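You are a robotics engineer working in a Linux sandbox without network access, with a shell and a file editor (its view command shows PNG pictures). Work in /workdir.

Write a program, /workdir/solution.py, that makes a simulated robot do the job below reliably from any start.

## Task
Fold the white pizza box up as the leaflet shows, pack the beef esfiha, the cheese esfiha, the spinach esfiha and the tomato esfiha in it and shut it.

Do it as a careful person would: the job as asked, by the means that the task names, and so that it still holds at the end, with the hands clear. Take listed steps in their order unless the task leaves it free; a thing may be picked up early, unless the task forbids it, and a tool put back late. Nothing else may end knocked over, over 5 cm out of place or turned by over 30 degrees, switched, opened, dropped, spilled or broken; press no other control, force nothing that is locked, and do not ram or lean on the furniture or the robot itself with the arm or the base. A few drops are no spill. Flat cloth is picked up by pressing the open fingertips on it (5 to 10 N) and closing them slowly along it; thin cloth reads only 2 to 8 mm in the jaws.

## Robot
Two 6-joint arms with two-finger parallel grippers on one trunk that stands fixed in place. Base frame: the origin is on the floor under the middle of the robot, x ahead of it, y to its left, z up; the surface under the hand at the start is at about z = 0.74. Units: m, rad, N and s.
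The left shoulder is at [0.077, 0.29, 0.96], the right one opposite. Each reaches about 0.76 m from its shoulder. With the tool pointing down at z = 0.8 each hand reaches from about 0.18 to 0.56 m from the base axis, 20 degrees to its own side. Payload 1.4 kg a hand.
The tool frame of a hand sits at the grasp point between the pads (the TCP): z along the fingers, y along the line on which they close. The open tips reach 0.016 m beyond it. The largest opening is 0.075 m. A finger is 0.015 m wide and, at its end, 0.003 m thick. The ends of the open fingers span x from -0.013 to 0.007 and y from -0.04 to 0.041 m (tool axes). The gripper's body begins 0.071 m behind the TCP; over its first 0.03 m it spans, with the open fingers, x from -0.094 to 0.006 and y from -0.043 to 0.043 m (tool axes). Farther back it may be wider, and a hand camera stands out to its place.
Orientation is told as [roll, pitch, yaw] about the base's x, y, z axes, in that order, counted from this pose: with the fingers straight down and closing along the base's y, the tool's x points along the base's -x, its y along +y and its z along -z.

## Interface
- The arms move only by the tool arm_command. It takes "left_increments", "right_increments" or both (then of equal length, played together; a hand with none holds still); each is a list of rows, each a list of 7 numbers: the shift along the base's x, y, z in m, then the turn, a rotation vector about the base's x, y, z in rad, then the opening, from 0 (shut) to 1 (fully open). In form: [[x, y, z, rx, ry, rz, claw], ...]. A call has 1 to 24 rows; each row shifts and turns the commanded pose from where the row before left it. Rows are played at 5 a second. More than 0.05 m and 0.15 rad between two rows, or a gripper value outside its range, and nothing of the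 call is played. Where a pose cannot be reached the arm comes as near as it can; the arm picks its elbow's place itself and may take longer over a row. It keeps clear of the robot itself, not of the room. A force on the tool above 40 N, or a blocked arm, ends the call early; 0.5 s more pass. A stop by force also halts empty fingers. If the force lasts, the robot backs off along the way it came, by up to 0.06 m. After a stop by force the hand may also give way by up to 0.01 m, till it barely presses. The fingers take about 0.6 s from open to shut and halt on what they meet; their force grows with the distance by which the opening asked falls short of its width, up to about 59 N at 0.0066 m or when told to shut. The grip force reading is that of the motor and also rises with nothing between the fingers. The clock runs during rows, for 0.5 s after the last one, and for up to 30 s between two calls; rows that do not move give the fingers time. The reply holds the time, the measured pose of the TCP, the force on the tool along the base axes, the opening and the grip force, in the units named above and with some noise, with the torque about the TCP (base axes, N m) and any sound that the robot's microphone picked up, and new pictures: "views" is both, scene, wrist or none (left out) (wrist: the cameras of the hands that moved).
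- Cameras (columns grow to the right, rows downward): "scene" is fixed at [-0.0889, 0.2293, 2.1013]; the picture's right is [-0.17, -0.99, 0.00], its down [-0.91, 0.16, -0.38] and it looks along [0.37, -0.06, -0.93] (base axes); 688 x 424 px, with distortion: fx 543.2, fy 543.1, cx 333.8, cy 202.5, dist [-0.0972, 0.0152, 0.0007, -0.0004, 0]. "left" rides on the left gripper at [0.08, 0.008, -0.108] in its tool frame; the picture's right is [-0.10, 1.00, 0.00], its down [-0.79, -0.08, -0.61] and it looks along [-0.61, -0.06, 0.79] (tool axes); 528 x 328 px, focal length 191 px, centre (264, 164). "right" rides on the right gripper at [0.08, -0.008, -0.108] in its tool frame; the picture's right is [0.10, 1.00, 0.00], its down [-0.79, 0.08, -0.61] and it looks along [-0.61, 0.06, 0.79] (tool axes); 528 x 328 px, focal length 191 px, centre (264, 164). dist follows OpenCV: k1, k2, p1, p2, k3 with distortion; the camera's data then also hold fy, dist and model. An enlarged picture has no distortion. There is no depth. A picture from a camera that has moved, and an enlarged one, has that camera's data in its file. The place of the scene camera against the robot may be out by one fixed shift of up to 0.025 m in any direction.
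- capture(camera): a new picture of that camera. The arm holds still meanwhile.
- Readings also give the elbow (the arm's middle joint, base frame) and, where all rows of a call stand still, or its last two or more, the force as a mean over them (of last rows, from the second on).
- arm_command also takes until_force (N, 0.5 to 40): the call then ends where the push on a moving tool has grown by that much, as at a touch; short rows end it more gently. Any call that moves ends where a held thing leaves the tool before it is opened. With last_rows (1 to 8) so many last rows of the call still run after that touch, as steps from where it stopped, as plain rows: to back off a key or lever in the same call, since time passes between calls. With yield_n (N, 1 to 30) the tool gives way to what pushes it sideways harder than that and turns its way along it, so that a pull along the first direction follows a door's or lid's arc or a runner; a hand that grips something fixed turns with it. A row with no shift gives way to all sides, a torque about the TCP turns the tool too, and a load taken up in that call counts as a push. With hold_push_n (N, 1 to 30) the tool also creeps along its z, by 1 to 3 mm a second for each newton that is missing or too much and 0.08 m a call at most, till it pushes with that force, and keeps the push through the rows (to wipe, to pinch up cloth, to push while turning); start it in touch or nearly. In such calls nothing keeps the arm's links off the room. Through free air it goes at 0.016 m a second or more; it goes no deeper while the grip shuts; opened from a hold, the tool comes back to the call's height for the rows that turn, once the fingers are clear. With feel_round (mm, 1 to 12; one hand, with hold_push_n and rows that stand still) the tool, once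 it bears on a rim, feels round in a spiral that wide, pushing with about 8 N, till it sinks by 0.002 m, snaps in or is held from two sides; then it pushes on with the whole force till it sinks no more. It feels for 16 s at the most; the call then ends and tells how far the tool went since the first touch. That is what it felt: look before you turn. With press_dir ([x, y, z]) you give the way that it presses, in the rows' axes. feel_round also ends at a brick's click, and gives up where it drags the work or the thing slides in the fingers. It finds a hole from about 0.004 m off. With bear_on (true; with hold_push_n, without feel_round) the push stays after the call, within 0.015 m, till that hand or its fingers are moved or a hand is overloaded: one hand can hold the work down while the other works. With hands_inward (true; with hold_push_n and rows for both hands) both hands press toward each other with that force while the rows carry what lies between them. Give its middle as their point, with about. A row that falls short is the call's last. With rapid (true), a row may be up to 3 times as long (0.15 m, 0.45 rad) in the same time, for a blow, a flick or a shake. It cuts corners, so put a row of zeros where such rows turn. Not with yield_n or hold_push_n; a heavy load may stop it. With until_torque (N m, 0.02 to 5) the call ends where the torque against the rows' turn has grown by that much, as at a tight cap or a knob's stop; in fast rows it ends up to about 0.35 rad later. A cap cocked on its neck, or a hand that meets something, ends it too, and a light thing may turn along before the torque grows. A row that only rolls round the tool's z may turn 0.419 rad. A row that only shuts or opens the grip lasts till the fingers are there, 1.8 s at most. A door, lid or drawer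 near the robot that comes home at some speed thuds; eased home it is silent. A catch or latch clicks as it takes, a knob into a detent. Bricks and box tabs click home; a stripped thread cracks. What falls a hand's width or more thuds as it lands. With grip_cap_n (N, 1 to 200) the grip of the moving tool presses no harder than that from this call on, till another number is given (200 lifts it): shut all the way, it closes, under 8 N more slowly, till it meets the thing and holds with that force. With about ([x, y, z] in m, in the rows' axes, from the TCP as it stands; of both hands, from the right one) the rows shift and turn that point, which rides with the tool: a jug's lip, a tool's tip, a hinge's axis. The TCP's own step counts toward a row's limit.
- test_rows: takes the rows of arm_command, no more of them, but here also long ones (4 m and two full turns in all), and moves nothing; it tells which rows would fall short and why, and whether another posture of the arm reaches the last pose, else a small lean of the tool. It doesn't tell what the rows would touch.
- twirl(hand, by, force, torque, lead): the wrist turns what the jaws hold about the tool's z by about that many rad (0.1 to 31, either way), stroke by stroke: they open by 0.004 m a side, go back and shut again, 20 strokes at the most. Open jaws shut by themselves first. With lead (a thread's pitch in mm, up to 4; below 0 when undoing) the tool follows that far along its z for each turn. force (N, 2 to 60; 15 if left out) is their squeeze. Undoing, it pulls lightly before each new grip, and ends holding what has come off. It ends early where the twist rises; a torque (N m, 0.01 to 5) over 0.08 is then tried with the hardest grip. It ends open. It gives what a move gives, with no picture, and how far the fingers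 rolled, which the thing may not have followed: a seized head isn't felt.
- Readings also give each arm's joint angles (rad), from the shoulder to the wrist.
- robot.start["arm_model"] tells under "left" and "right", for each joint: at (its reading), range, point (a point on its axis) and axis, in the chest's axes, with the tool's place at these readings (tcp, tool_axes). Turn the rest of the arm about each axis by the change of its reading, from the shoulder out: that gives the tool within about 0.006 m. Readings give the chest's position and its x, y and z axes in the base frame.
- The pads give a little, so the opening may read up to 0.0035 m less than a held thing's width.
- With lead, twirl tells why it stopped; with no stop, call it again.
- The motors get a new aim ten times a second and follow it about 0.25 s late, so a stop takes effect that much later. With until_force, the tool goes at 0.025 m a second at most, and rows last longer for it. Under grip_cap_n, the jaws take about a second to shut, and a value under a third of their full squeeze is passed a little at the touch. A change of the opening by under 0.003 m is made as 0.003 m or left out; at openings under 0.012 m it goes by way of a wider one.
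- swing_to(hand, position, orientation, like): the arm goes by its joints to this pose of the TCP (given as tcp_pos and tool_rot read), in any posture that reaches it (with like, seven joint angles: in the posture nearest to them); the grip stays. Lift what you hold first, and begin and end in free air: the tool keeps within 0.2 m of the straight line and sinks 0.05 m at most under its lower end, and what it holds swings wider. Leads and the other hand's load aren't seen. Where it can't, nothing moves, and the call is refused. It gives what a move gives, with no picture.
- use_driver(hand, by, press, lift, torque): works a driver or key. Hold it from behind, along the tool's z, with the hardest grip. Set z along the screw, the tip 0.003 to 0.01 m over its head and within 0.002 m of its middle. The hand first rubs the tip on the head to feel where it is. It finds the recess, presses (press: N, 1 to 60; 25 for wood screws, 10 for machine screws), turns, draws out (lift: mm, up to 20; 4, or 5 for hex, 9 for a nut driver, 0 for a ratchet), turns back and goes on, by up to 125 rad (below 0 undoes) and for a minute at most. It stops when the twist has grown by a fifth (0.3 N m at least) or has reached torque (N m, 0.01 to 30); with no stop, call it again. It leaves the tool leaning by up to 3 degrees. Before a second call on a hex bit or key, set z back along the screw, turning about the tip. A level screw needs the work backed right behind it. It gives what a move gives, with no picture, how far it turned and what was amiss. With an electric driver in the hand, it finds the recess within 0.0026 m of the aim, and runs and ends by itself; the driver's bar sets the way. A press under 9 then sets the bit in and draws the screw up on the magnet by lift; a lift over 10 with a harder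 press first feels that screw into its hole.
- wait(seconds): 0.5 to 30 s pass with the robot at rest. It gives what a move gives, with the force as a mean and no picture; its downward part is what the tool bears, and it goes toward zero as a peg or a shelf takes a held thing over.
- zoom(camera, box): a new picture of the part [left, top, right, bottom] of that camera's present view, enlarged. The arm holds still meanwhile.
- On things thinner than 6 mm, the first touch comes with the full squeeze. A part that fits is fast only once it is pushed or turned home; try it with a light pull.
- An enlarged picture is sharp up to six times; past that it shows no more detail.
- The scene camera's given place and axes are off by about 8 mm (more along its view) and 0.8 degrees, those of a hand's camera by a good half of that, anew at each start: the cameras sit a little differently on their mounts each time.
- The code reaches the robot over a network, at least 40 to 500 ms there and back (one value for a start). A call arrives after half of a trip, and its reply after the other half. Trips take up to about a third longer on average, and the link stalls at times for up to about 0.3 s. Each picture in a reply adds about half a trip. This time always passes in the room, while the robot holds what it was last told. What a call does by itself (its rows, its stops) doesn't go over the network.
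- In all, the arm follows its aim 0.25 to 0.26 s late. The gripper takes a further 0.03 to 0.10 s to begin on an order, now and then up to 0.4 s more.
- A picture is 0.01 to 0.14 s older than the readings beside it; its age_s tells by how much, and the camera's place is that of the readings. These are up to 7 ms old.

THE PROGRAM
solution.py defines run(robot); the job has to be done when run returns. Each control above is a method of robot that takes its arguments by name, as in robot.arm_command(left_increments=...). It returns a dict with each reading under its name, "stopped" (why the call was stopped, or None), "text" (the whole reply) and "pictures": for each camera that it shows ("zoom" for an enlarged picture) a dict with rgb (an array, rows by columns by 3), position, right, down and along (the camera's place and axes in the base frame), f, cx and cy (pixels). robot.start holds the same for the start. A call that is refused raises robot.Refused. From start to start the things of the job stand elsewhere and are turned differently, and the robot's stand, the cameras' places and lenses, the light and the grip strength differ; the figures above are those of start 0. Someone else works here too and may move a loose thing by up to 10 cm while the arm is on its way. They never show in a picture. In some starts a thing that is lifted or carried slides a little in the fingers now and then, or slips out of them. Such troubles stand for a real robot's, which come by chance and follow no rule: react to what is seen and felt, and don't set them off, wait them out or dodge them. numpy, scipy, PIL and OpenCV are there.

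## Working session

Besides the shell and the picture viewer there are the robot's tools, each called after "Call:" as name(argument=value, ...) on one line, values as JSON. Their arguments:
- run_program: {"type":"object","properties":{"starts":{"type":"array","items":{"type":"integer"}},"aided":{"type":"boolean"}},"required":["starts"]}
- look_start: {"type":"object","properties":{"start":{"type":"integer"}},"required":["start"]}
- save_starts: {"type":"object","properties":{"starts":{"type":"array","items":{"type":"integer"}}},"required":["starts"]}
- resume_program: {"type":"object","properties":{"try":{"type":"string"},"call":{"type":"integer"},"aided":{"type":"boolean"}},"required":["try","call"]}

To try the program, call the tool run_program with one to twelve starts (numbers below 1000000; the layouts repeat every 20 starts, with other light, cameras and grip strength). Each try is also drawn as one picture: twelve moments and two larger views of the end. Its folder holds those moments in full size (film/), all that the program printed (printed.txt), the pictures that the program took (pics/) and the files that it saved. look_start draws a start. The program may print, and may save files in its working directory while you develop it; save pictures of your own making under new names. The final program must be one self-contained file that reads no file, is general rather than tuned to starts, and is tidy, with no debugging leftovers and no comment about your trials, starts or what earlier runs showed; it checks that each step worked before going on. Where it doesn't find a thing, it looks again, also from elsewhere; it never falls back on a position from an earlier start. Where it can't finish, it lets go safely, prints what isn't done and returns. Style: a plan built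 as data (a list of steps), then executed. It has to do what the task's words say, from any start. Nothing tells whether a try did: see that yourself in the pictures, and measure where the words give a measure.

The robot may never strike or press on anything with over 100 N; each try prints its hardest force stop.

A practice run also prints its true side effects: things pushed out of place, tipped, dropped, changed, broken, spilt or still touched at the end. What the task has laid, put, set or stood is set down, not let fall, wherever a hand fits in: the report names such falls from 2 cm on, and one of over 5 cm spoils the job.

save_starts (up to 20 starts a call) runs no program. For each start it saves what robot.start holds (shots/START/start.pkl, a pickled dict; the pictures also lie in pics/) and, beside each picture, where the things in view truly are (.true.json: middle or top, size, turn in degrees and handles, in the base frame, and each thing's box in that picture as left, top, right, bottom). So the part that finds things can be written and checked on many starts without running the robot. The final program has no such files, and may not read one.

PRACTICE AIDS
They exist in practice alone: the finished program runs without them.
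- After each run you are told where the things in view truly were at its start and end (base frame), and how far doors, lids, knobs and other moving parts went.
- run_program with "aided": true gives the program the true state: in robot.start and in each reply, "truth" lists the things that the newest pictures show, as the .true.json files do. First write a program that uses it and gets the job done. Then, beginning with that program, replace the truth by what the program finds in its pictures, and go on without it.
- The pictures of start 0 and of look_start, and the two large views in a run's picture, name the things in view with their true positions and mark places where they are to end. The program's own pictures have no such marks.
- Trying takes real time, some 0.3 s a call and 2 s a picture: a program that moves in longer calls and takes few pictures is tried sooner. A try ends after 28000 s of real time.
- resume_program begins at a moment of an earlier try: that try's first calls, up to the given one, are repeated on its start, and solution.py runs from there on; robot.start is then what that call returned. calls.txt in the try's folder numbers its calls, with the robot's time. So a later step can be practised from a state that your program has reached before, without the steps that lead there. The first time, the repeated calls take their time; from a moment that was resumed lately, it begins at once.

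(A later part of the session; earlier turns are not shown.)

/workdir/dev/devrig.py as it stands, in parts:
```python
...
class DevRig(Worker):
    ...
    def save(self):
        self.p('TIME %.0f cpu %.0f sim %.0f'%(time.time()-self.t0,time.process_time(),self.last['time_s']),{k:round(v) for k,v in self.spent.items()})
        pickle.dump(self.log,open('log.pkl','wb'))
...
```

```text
truly, parts that move: white pizza box wall top turns from 90 (shut) to 0 (open) degrees: -0 at the start, -0.3 to 97.4 on the way, 82.2 at the end; white pizza box front wall turns from 90 (shut) to 0 (open) degrees: -0 at the start, -2.1 to 90.6 on the way, 89.5 at the end; white pizza box inner wall turns from 90 (shut) to 0 (open) degrees: 0 at the start, 0 to 103.3 on the way, 96.8 at the end; white pizza box left front ear turns from 90 (shut) to 0 (open) degrees: -0 at the start, -27.9 to 159.3 on the way, 89.6 at the end; white pizza box right front ear turns from 90 (shut) to 0 (open) degrees: -0 at the start, -28.2 to 154.9 on the way, 89.6 at the end; white pizza box left side turns from 90 (shut) to 0 (open) degrees: 0 at the start, 0 to 146.6 on the way, 89.6 at the end; white pizza box right side turns from 90 (shut) to 0 (open) degrees: 0 at the start, 0 to 146.8 on the way, 89.6 at the end; white pizza box back wall turns from 90 (shut) to 0 (open) degrees: -0 at the start, -0.3 to 90.5 on the way, 88 at the end
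The box is folded, packed and shut.

start 223: the program ran to its end; ended at 1218 s after 649 calls; force stops 0; side effects: none; picture: runs/090_start223/film.png
truly, at the start (base frame, m): white pizza box middle [0.475, 0.131, 0.741], turned -1.0 degrees; beef esfiha middle [0.599, -0.154, 0.752], turned 107.0 degrees; white pizza box inside top [0.475, 0.133, 0.743], turned -1.0 degrees; cheese esfiha middle [0.55, -0.227, 0.752], turned 177.0 degrees; spinach esfiha middle [0.469, -0.193, 0.752], turned -113.0 degrees; tomato esfiha middle [0.42, -0.266, 0.752], turned -43.0 degrees; white pizza box left front ear middle [0.357, 0.011, 0.741], turned to -0.0 degrees (shut 90.0, open 0.0); white pizza box left side middle [0.359, 0.133, 0.741], turned to 0.0 degrees (shut 90.0, open 0.0); white pizza box front wall middle [0.472, 0.01, 0.741], turned to -0.0 degrees (shut 90.0, open 0.0); white pizza box left back ear middle [0.362, 0.254, 0.741], turned to 0.0 degrees (shut 90.0, open 0.0); white pizza box wall top middle [0.472, -0.017, 0.741], turned to -0.0 degrees (shut 90.0, open 0.0); white pizza box inner wall middle [0.471, -0.044, 0.741], turned to 0.0 degrees (shut 90.0, open 0.0); white pizza box back wall middle [0.478, 0.252, 0.741], turned to -0.0 degrees (shut 90.0, open 0.0); white pizza box right front ear middle [0.588, 0.006, 0.741], turned to -0.0 degrees (shut 90.0, open 0.0); white pizza box right side middle [0.591, 0.128, 0.741], turned to 0.0 degrees (shut 90.0, open 0.0); white pizza box left lid wing middle [0.374, 0.373, 0.741], turned to 0.0 degrees (shut 90.0, open 0.0)
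truly, at the end (base frame, m): white pizza box middle [0.358, 0.09, 0.741], turned -3.0 degrees; white pizza box inside top [0.358, 0.092, 0.743], turned -3.0 degrees; white pizza box back wall middle [0.363, 0.187, 0.766], turned to 89.3 degrees (shut 90.0, open 0.0); white pizza box left lid wing middle [0.272, 0.098, 0.767], turned to 91.1 degrees (shut 90.0, open 0.0); white pizza box left side middle [0.267, 0.095, 0.766], turned to 89.4 degrees (shut 90.0, open 0.0); white pizza box lid middle [0.359, 0.096, 0.786], turned to 92.8 degrees (shut 90.0, open 0.0); white pizza box right back ear middle [0.428, 0.18, 0.766], turned to 91.2 degrees (shut 90.0, open 0.0); white pizza box right lid wing middle [0.445, 0.089, 0.767], turned to 91.5 degrees (shut 90.0, open 0.0); white pizza box wall top middle [0.353, -0.003, 0.79], turned to 80.8 degrees (shut 90.0, open 0.0); white pizza box right side middle [0.45, 0.086, 0.766], turned to 89.5 degrees (shut 90.0, open 0.0); white pizza box inner wall middle [0.354, 0.001, 0.767], turned to 98.3 degrees (shut 90.0, open 0.0); white pizza box front wall middle [0.353, -0.006, 0.766], turned to 89.5 degrees (shut 90.0, open 0.0); white pizza box right front ear middle [0.416, -0.006, 0.766], turned to 89.6 degrees (shut 90.0, open 0.0); esfiha tray middle [0.51, -0.21, 0.744], turned 107.0 degrees
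truly, parts that move: white pizza box left front ear turns from 90 (shut) to 0 (open) degrees: -0 at the start, -28.2 to 163.4 on the way, 89.6 at the end; white pizza box left side turns from 90 (shut) to 0 (open) degrees: 0 at the start, 0 to 146.8 on the way, 89.4 at the end; white pizza box front wall turns from 90 (shut) to 0 (open) degrees: -0 at the start, -0.4 to 90.6 on the way, 89.5 at the end; white pizza box left back ear turns from 90 (shut) to 0 (open) degrees: 0 at the start, -28.1 to 163.4 on the way, 89.5 at the end; white pizza box wall top turns from 90 (shut) to 0 (open) degrees: -0 at the start, -0.3 to 97.5 on the way, 80.8 at the end; white pizza box inner wall turns from 90 (shut) to 0 (open) degrees: 0 at the start, -0.1 to 110.2 on the way, 98.3 at the end; white pizza box back wall turns from 90 (shut) to 0 (open) degrees: -0 at the start, -0.8 to 90.5 on the way, 89.3 at the end; white pizza box right front ear turns from 90 (shut) to 0 (open) degrees: -0 at the start, -27.6 to 150.7 on the way, 89.6 at the end
The box is folded, packed and shut.
```

```bash
cd /workdir; python3 - <<'E'
from PIL import Image, ImageDraw
import glob
for tag,rng in (("089",range(200,212)),("090",range(212,224))):
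    tiles=[]
    for s in rng:
        f=sorted(glob.glob(f"runs/{tag}_start{s}/film/*.png"))[-1]
        im=Image.open(f).convert("RGB")
        tiles.append((s,im))
    print(tiles[0][1].size)
    w,h=tiles[0][1].size
    W,H=400,int(400*h/w)
    M=Image.new("RGB",(W*4,H*3))
    for i,(s,im) in enumerate(tiles):
        t=im.resize((W,H),Image.LANCZOS); ImageDraw.Draw(t).text((4,4),str(s),fill=(255,255,0))
        M.paste(t,(W*(i%4),H*(i//4)))
    M.save(f"dev/ends_{tag}.png")
E
grep -n "PLAN" solution.py | head; ls dev/*.png | head -50
```

```text
(640, 400)
(640, 400)
3:The plan is the list PLAN near the end. A model of the die-cut card is fitted to the pictures of the hands' cameras,
1808:PLAN = [
1929:    worker, stages = Worker(robot), list(PLAN)
dev/ends_089.png
dev/ends_090.png
```

```bash
cd /workdir; sed -n '1,30p' solution.py; echo ...; tail -110 solution.py
```

```text
"""Folds a flat pizza box as its leaflet shows, packs four esfihas in it and shuts it.

The plan is the list PLAN near the end. A model of the die-cut card is fitted to the pictures of the hands' cameras,
which gives the box's place, the angle of every fold and the errors of the soft arms. Each step makes room for itself,
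is carried out, and is checked in a new picture; one that has not worked is tried again in another way.
Lengths are in m and angles of folds in degrees, unless told otherwise.
"""
import re
from collections import namedtuple
from contextlib import suppress
from copy import copy
from functools import lru_cache, reduce

import cv2
import numpy as np
from scipy.ndimage import binary_fill_holes, maximum_filter1d
from scipy.spatial import ConvexHull, cKDTree
from scipy.spatial.transform import Rotation


# ---- Poses and arms ----

DEG = np.pi / 180
UP = np.array([0., 0., 1.])
DOWN = np.diag([-1., 1., -1.])
JOINTS = [0, 1, 3, 4, 5, 6]


def vec(*a):
    return np.array(a, float)
...

class Worker(Job):
    """Takes the steps of the plan: makes room for each, does it, and looks whether it is done."""

    def done(self, step, tries=0):
        if step.action == 'pack':
            return self.in_box(*step.part) and (step.part[0] in self.set_down or tries > 2)
        short = [angles[-1] - self.world.angles[name] for name, angles in step.folds.items()]
        return short[0] < step.slack + min(3 * max(tries - 1, 0), 6) and max(short) < 40

    def cost(self, step, base):
        """How hard a step is with the box at this place."""
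        here, self.world.base = self.world.base, base
        cost = next(getattr(self, step.action)(*step.part))
        self.world.base = here
        return cost

    def room(self, places):
        """How much room the card has at these places: to the stands, the robot, the table's edge and the tray."""
        card = card_cloud(np.eye(4), self.world.angles)[::17]
        pts = apply(places, card)
        x, high = pts[..., 0], card[:, 2] > .025
        room = [self.far - .008 - x.max(-1), x[..., high].min(-1, initial=1) - .18,
                np.minimum(x.mean(-1), places[..., 0, 3]) - self.near - .05]
        if self.tray is not None:
            room.append((np.abs(apply(inv(self.tray), pts[..., ~high, :])[..., :2]) - TRAY).max(-1).min(-1) - .015)
        return np.min(room, 0)

    def make_room(self, step, cost):
        """Slides the box to a place where a step is easier, if there is one."""
        W = self.world
        g = grid(np.arange(.29, .54, .01), np.arange(.02, .3, .015), np.arange(-21, 22, 7))
        places = box_pose(g[:, 0], g[:, 1], g[:, 2] * DEG)
        g = (g - step.home) / (.03, .06, 12)
        odds = np.where(self.room(places) > 0, (g ** 2).sum(1), np.inf)
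        best, least = (cost - .4, None), min(self.room(W.base), 0) - .003
        for _ in range(14):
            i = odds.argmin()
            if best[0] < EASY - .4 or odds[i] == np.inf:
                break
            odds += 3 * np.exp(-((g - g[i]) ** 2).sum(1) * 2)
            odds[i] = np.inf
            if self.room(W.base @ self.way_to(places[i])).min() > least:
                cost = self.cost(step, places[i])
                if cost < best[0]:
                    best = min(best, (cost + max(next(self.slide(places[i])) - 1.5, 0), places[i]), key=lambda place: place[0])
        if best[1] is not None:
            self.do(self.slide(best[1]))
            self.survey()

    def do(self, action):
        if next(action) > HOPELESS / 2:
            raise Trouble('the hands cannot get at it')
        next(action, None)

    def attempt(self, step, cost):
        W, caution = self.world, 0
        before = {name: W.angles[name] for name in step.folds}
        try:
            if cost > EASY and self.standing():
                self.make_room(step, cost)
            self.do(getattr(self, step.action)(*step.part))
            W.doubt(**{name: (angles[-1], 7) for name, angles in step.folds.items()})
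        except Trouble as trouble:
            print(f'While trying to {step.words}: {trouble}.')
            caution = (W.caution + .004) * isinstance(trouble, OutOfReach)
            self.back_off()
            W.doubt(.01, 3, **{k: (None, 10) for name in step.folds for k in lineage(name)})
        W.caution = 0
        guesses = [before] + [dict(zip(step.folds, angles)) for angles in zip(*step.folds.values())]
        self.survey(guesses)
        if step.folds and not self.done(step):
            self.survey(guesses, 1 + self.failures % 3)
        W.caution = caution

    def prepare(self):
        self.find_blank()
        self.learn_arm('left')
        self.find_stands()
        self.learn_arm('right')
        self.find_tray()
        self.find_edge()

    def take(self, stage):
        tries = {step.words: 0 for step in stage}
        while todo := [step for step in stage if not self.done(step, tries[step.words])]:
            costs = []
            while len(costs) < len(todo) and min(costs, default=np.inf) > EASY:
                costs.append(self.cost(todo[len(costs)], self.world.base))
            step = todo[np.round(costs, 1).argmin()]
            self.failures = tries[step.words]
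            if self.failures == MOST_TRIES:
                raise Trouble(f'{MOST_TRIES} tries to {step.words} have failed')
            self.attempt(step, min(costs) + 2 * (self.failures in (3, 6)))
            tries[step.words] += 1
            self.failures = 0


def run(robot):
    worker, stages = Worker(robot), list(PLAN)
    try:
        worker.prepare()
        while stages:
            worker.take(stages[0])
            stages.pop(0)
        print('The box is folded, packed and shut.')
    except Exception as trouble:
        worker.back_off()
        left = [step.words for stage in stages for step in stage if not worker.done(step)]
        print(f'Stopped: {trouble}. Not done:', '; '.join(left))
```

View /workdir/dev/ends_089.png

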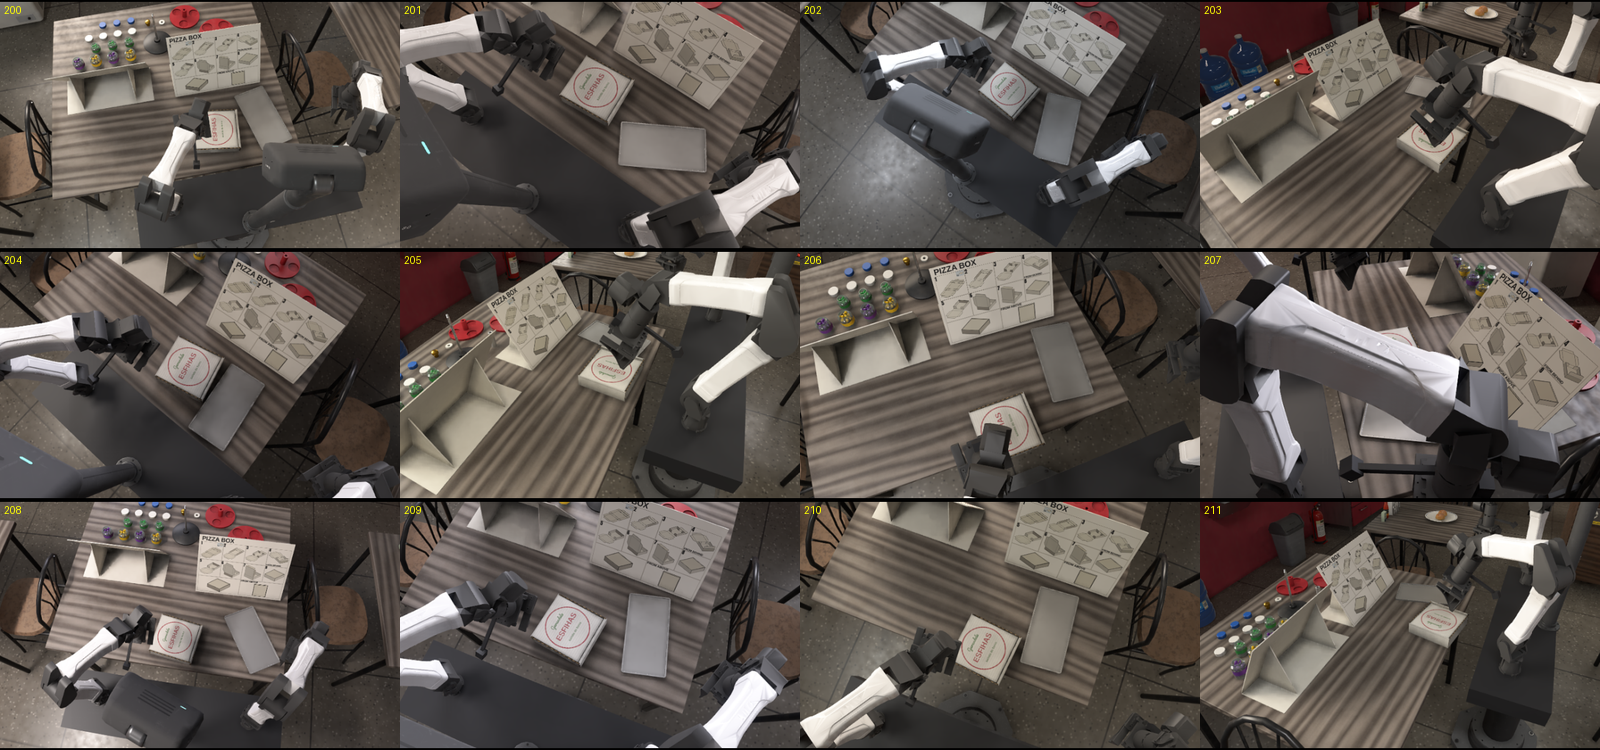

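View /workdir/dev/ends_090.png

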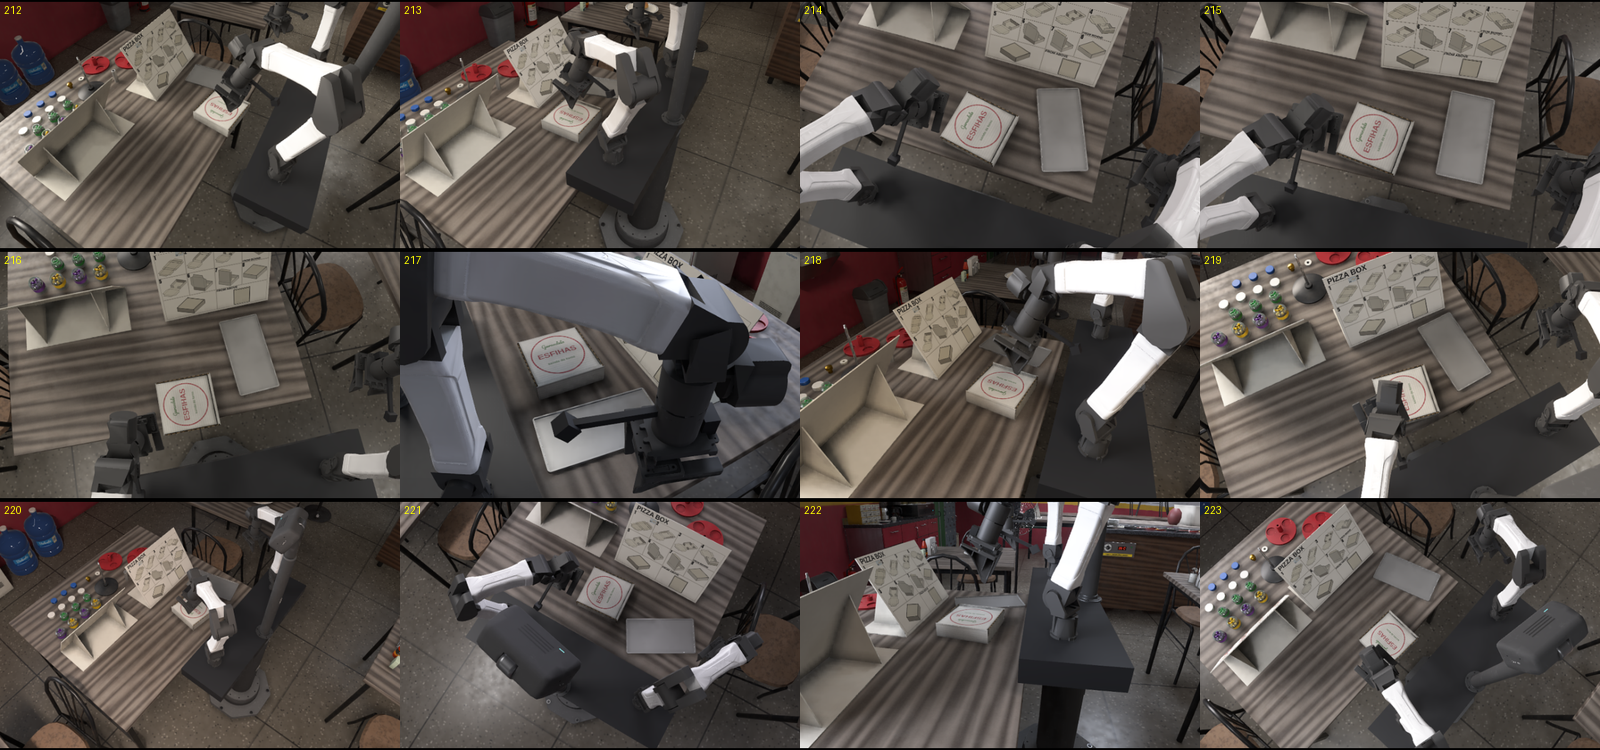

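```bash
cd /workdir; sed -n '1795,1832p' solution.py; ls; ls dev | head -150 | tr '\n' ' '; find . -iname "*leaf*" | head
```

```text
        self.work(h, poses[1:], np.outer((3, 8), -UP), step=.008)
        self.let_go(h, UP * .05)


# ---- The plan ----

# words: what the step is called. action, part: the method that does it, and what on.
# folds: the angles at which a try may leave them; the last is the aim. slack: how far short of its aim the first fold may stay.
# home: where the box best stands for the step (x, y, yaw).
Step = namedtuple('Step', 'words action part folds slack home')
WALLS, LID = (.37, .13, -3), (.365, .1, 0)
UPRIGHT = 0, 22, 45, 68, 110, 89
# Stages follow each other; the steps of one stage may go in any order.
PLAN = [
    [Step(f'raise the {words} side wall', 'raise_side', (name,), {name: UPRIGHT}, 6, WALLS)
     for words, name in (('far', 'sideF'), ('near', 'sideN'))],
    [Step(f'fold in the {words} ear', 'fold_ear', (name,), {name: UPRIGHT}, 5, WALLS)
     for words, name in (('far front', 'fearF'), ('far back', 'bearF'), ('near front', 'fearN'), ('near back', 'bearN'))],
    [Step('roll the front wall over the ears', 'roll_front', (),
          dict(inner=(0, 0, 1, 4, 28, 57, 70, 60, 98), top=(0, 0, 1, 20, 48, 52, 25, 60, 81),
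               front=(0, 20, 43, 50, 52, 52, 52, 75, 90)), 14, WALLS)],
    [Step(f'fold in the {words} wing', 'crease_wing', (name,), {name: UPRIGHT}, 11, LID)
     for words, name in (('far', 'wingF'), ('near', 'wingN'))],
    [Step('raise the back wall and the lid', 'raise_lid', (), dict(back=(0, 12, 25, 35), lid=(0, 0, 2, 9)), 12, LID)],
    [Step('fold in the flap', 'crease_flap', (),
          dict(flap=(0, 0, 22, 45, 68, 68, 68, 68), back=(8, 22, 30, 26, 4, 14, 36, 26)), 12, LID)],
    [Step(f'pack the {name} esfiha', 'pack', (name,), {}, 0, LID) for name in FILLINGS],
    [Step('shut the lid', 'shut', (),
          dict(lid=(9, 9, 15, 30, 45, 58, 78, 78, 86, 86, 94), back=(15, 35, 45, 47, 52, 58, 86, 86, 87, 87, 88),
               flap=(68, 68, 68, 68, 68, 72, 68, -7, 88, 88, 86), wingN=(90,) * 8 + (-7, 90, 90), wingF=(90,) * 8 + (90, -7, 90)),
          11, LID)],
    [Step('press the lid down', 'press_lid', (), dict(lid=(86, 94), back=(87, 88)), 3.5, LID)],
]
EASY, MOST_TRIES = 1.7, 8


class Worker(Job):
    """Takes the steps of the plan: makes room for each, does it, and looks whether it is done."""
__pycache__
dev
dev_bak1
pics
runs
shots
solution.py
start0
b.sh ba.py ba2.py brief.txt build.sh devlib.py devrig.py dry.py dryall.sh e1.py e10.py e11.py e12.py e13.py e14.py e15.py e16.py e17.py e18.py e19.py e2.py e20.py e21.py e22.py e23.py e24.py e25.py e3.py e30.py e31.py e4.py e5.py e6.py e7.py e8.py e9.py ed.py ends_089.png ends_090.png eyes.py final.py final_089.py find.py job.py job_rock.py job_twistwing.py kin.py lg.py main.py model.py mont.py mot.py old1 old2 p1.py p2.py p3.py p4.py p5.py replay.py rig.py scan.py space.py steps.py t1.py t10.py t11.py t12.py t13.py t14.py t15.py t16.py t17.py t18.py t19.py t2.py t20.py t21.py t22.py t23.py t24.py t25.py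 t26.py t27.py t28.py t29.py t3.py t30.py t31.py t32.py t33.py t34.py t35.py t36.py t37.py t38.py t39.py t4.py t40.py t41.py t42.py t43.py t44.py t45.py t46.py t47.py t48.py t49.py t5.py t50.py t51.py t52.py t53.py t54.py t55.py t56.py t57.py t58.py t59.py t6.py t60.py t61.py t62.py t63.py t64.py t65.py t66.py t67.py t68.py t69.py t7.py t70.py t71.py t72.py t73.py t74.py t75.py t76.py t77.py t78.py t79.py t8.py t80.py t81.py t82.py t83.py t84.py t85.py t86.py t87.py 
```

```bash
cd /workdir; ls pics | head; ls runs | head -5; grep -l -i "leaflet" runs/*/printed.txt | head -3
```

```text
002_start11
003_start17
004_start17
005_start0
005_start17
```

```bash
cd /workdir; for d in runs/00[1-4]*; do echo $d; ls $d/pics | head -30 | tr '\n' ' '; echo; done | cut -c1-600
```

```text
runs/002_start11
000_left.json 000_left.png 000_right.json 000_right.png 000_scene.json 000_scene.png 001_zoom.json 001_zoom.png 002_zoom.json 002_zoom.png 003_zoom.json 003_zoom.png 004_zoom.json 004_zoom.png 005_zoom.json 005_zoom.png 006_zoom.json 006_zoom.png 
runs/003_start17
000_left.json 000_left.png 000_right.json 000_right.png 000_scene.json 000_scene.png 
runs/004_start17
000_left.json 000_left.png 000_right.json 000_right.png 000_scene.json 000_scene.png 002_scene.json 002_scene.png 003_zoom.json 003_zoom.png 004_zoom.json 004_zoom.png 005_zoom.json 005_zoom.png 006_zoom.json 006_zoom.png 007_zoom.json 007_zoom.png 008_zoom.json 008_zoom.png 009_zoom.json 009_zoom.png 010_zoom.json 010_zoom.png 011_zoom.json 011_zoom.png 012_left.json 012_left.png 012_right.json 012_right.png 
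```

```bash
cd /workdir; python3 - <<'E'
from PIL import Image
import glob
fs=sorted(glob.glob("runs/004_start17/pics/*zoom.png"))+sorted(glob.glob("runs/002_start11/pics/*zoom.png"))
M=Image.new("RGB",(1600,1000))
for i,f in enumerate(fs[:16]):
    im=Image.open(f).convert("RGB"); im.thumbnail((400,250)); M.paste(im,(400*(i%4),250*(i//4)))
M.save("/tmp/a.png"); print(fs)
E
```

```text
['runs/004_start17/pics/003_zoom.png', 'runs/004_start17/pics/004_zoom.png', 'runs/004_start17/pics/005_zoom.png', 'runs/004_start17/pics/006_zoom.png', 'runs/004_start17/pics/007_zoom.png', 'runs/004_start17/pics/008_zoom.png', 'runs/004_start17/pics/009_zoom.png', 'runs/004_start17/pics/010_zoom.png', 'runs/004_start17/pics/011_zoom.png', 'runs/004_start17/pics/013_zoom.png', 'runs/004_start17/pics/015_zoom.png', 'runs/004_start17/pics/017_zoom.png', 'runs/004_start17/pics/020_zoom.png', 'runs/002_start11/pics/001_zoom.png', 'runs/002_start11/pics/002_zoom.png', 'runs/002_start11/pics/003_zoom.png', 'runs/002_start11/pics/004_zoom.png', 'runs/002_start11/pics/005_zoom.png', 'runs/002_start11/pics/006_zoom.png']
```

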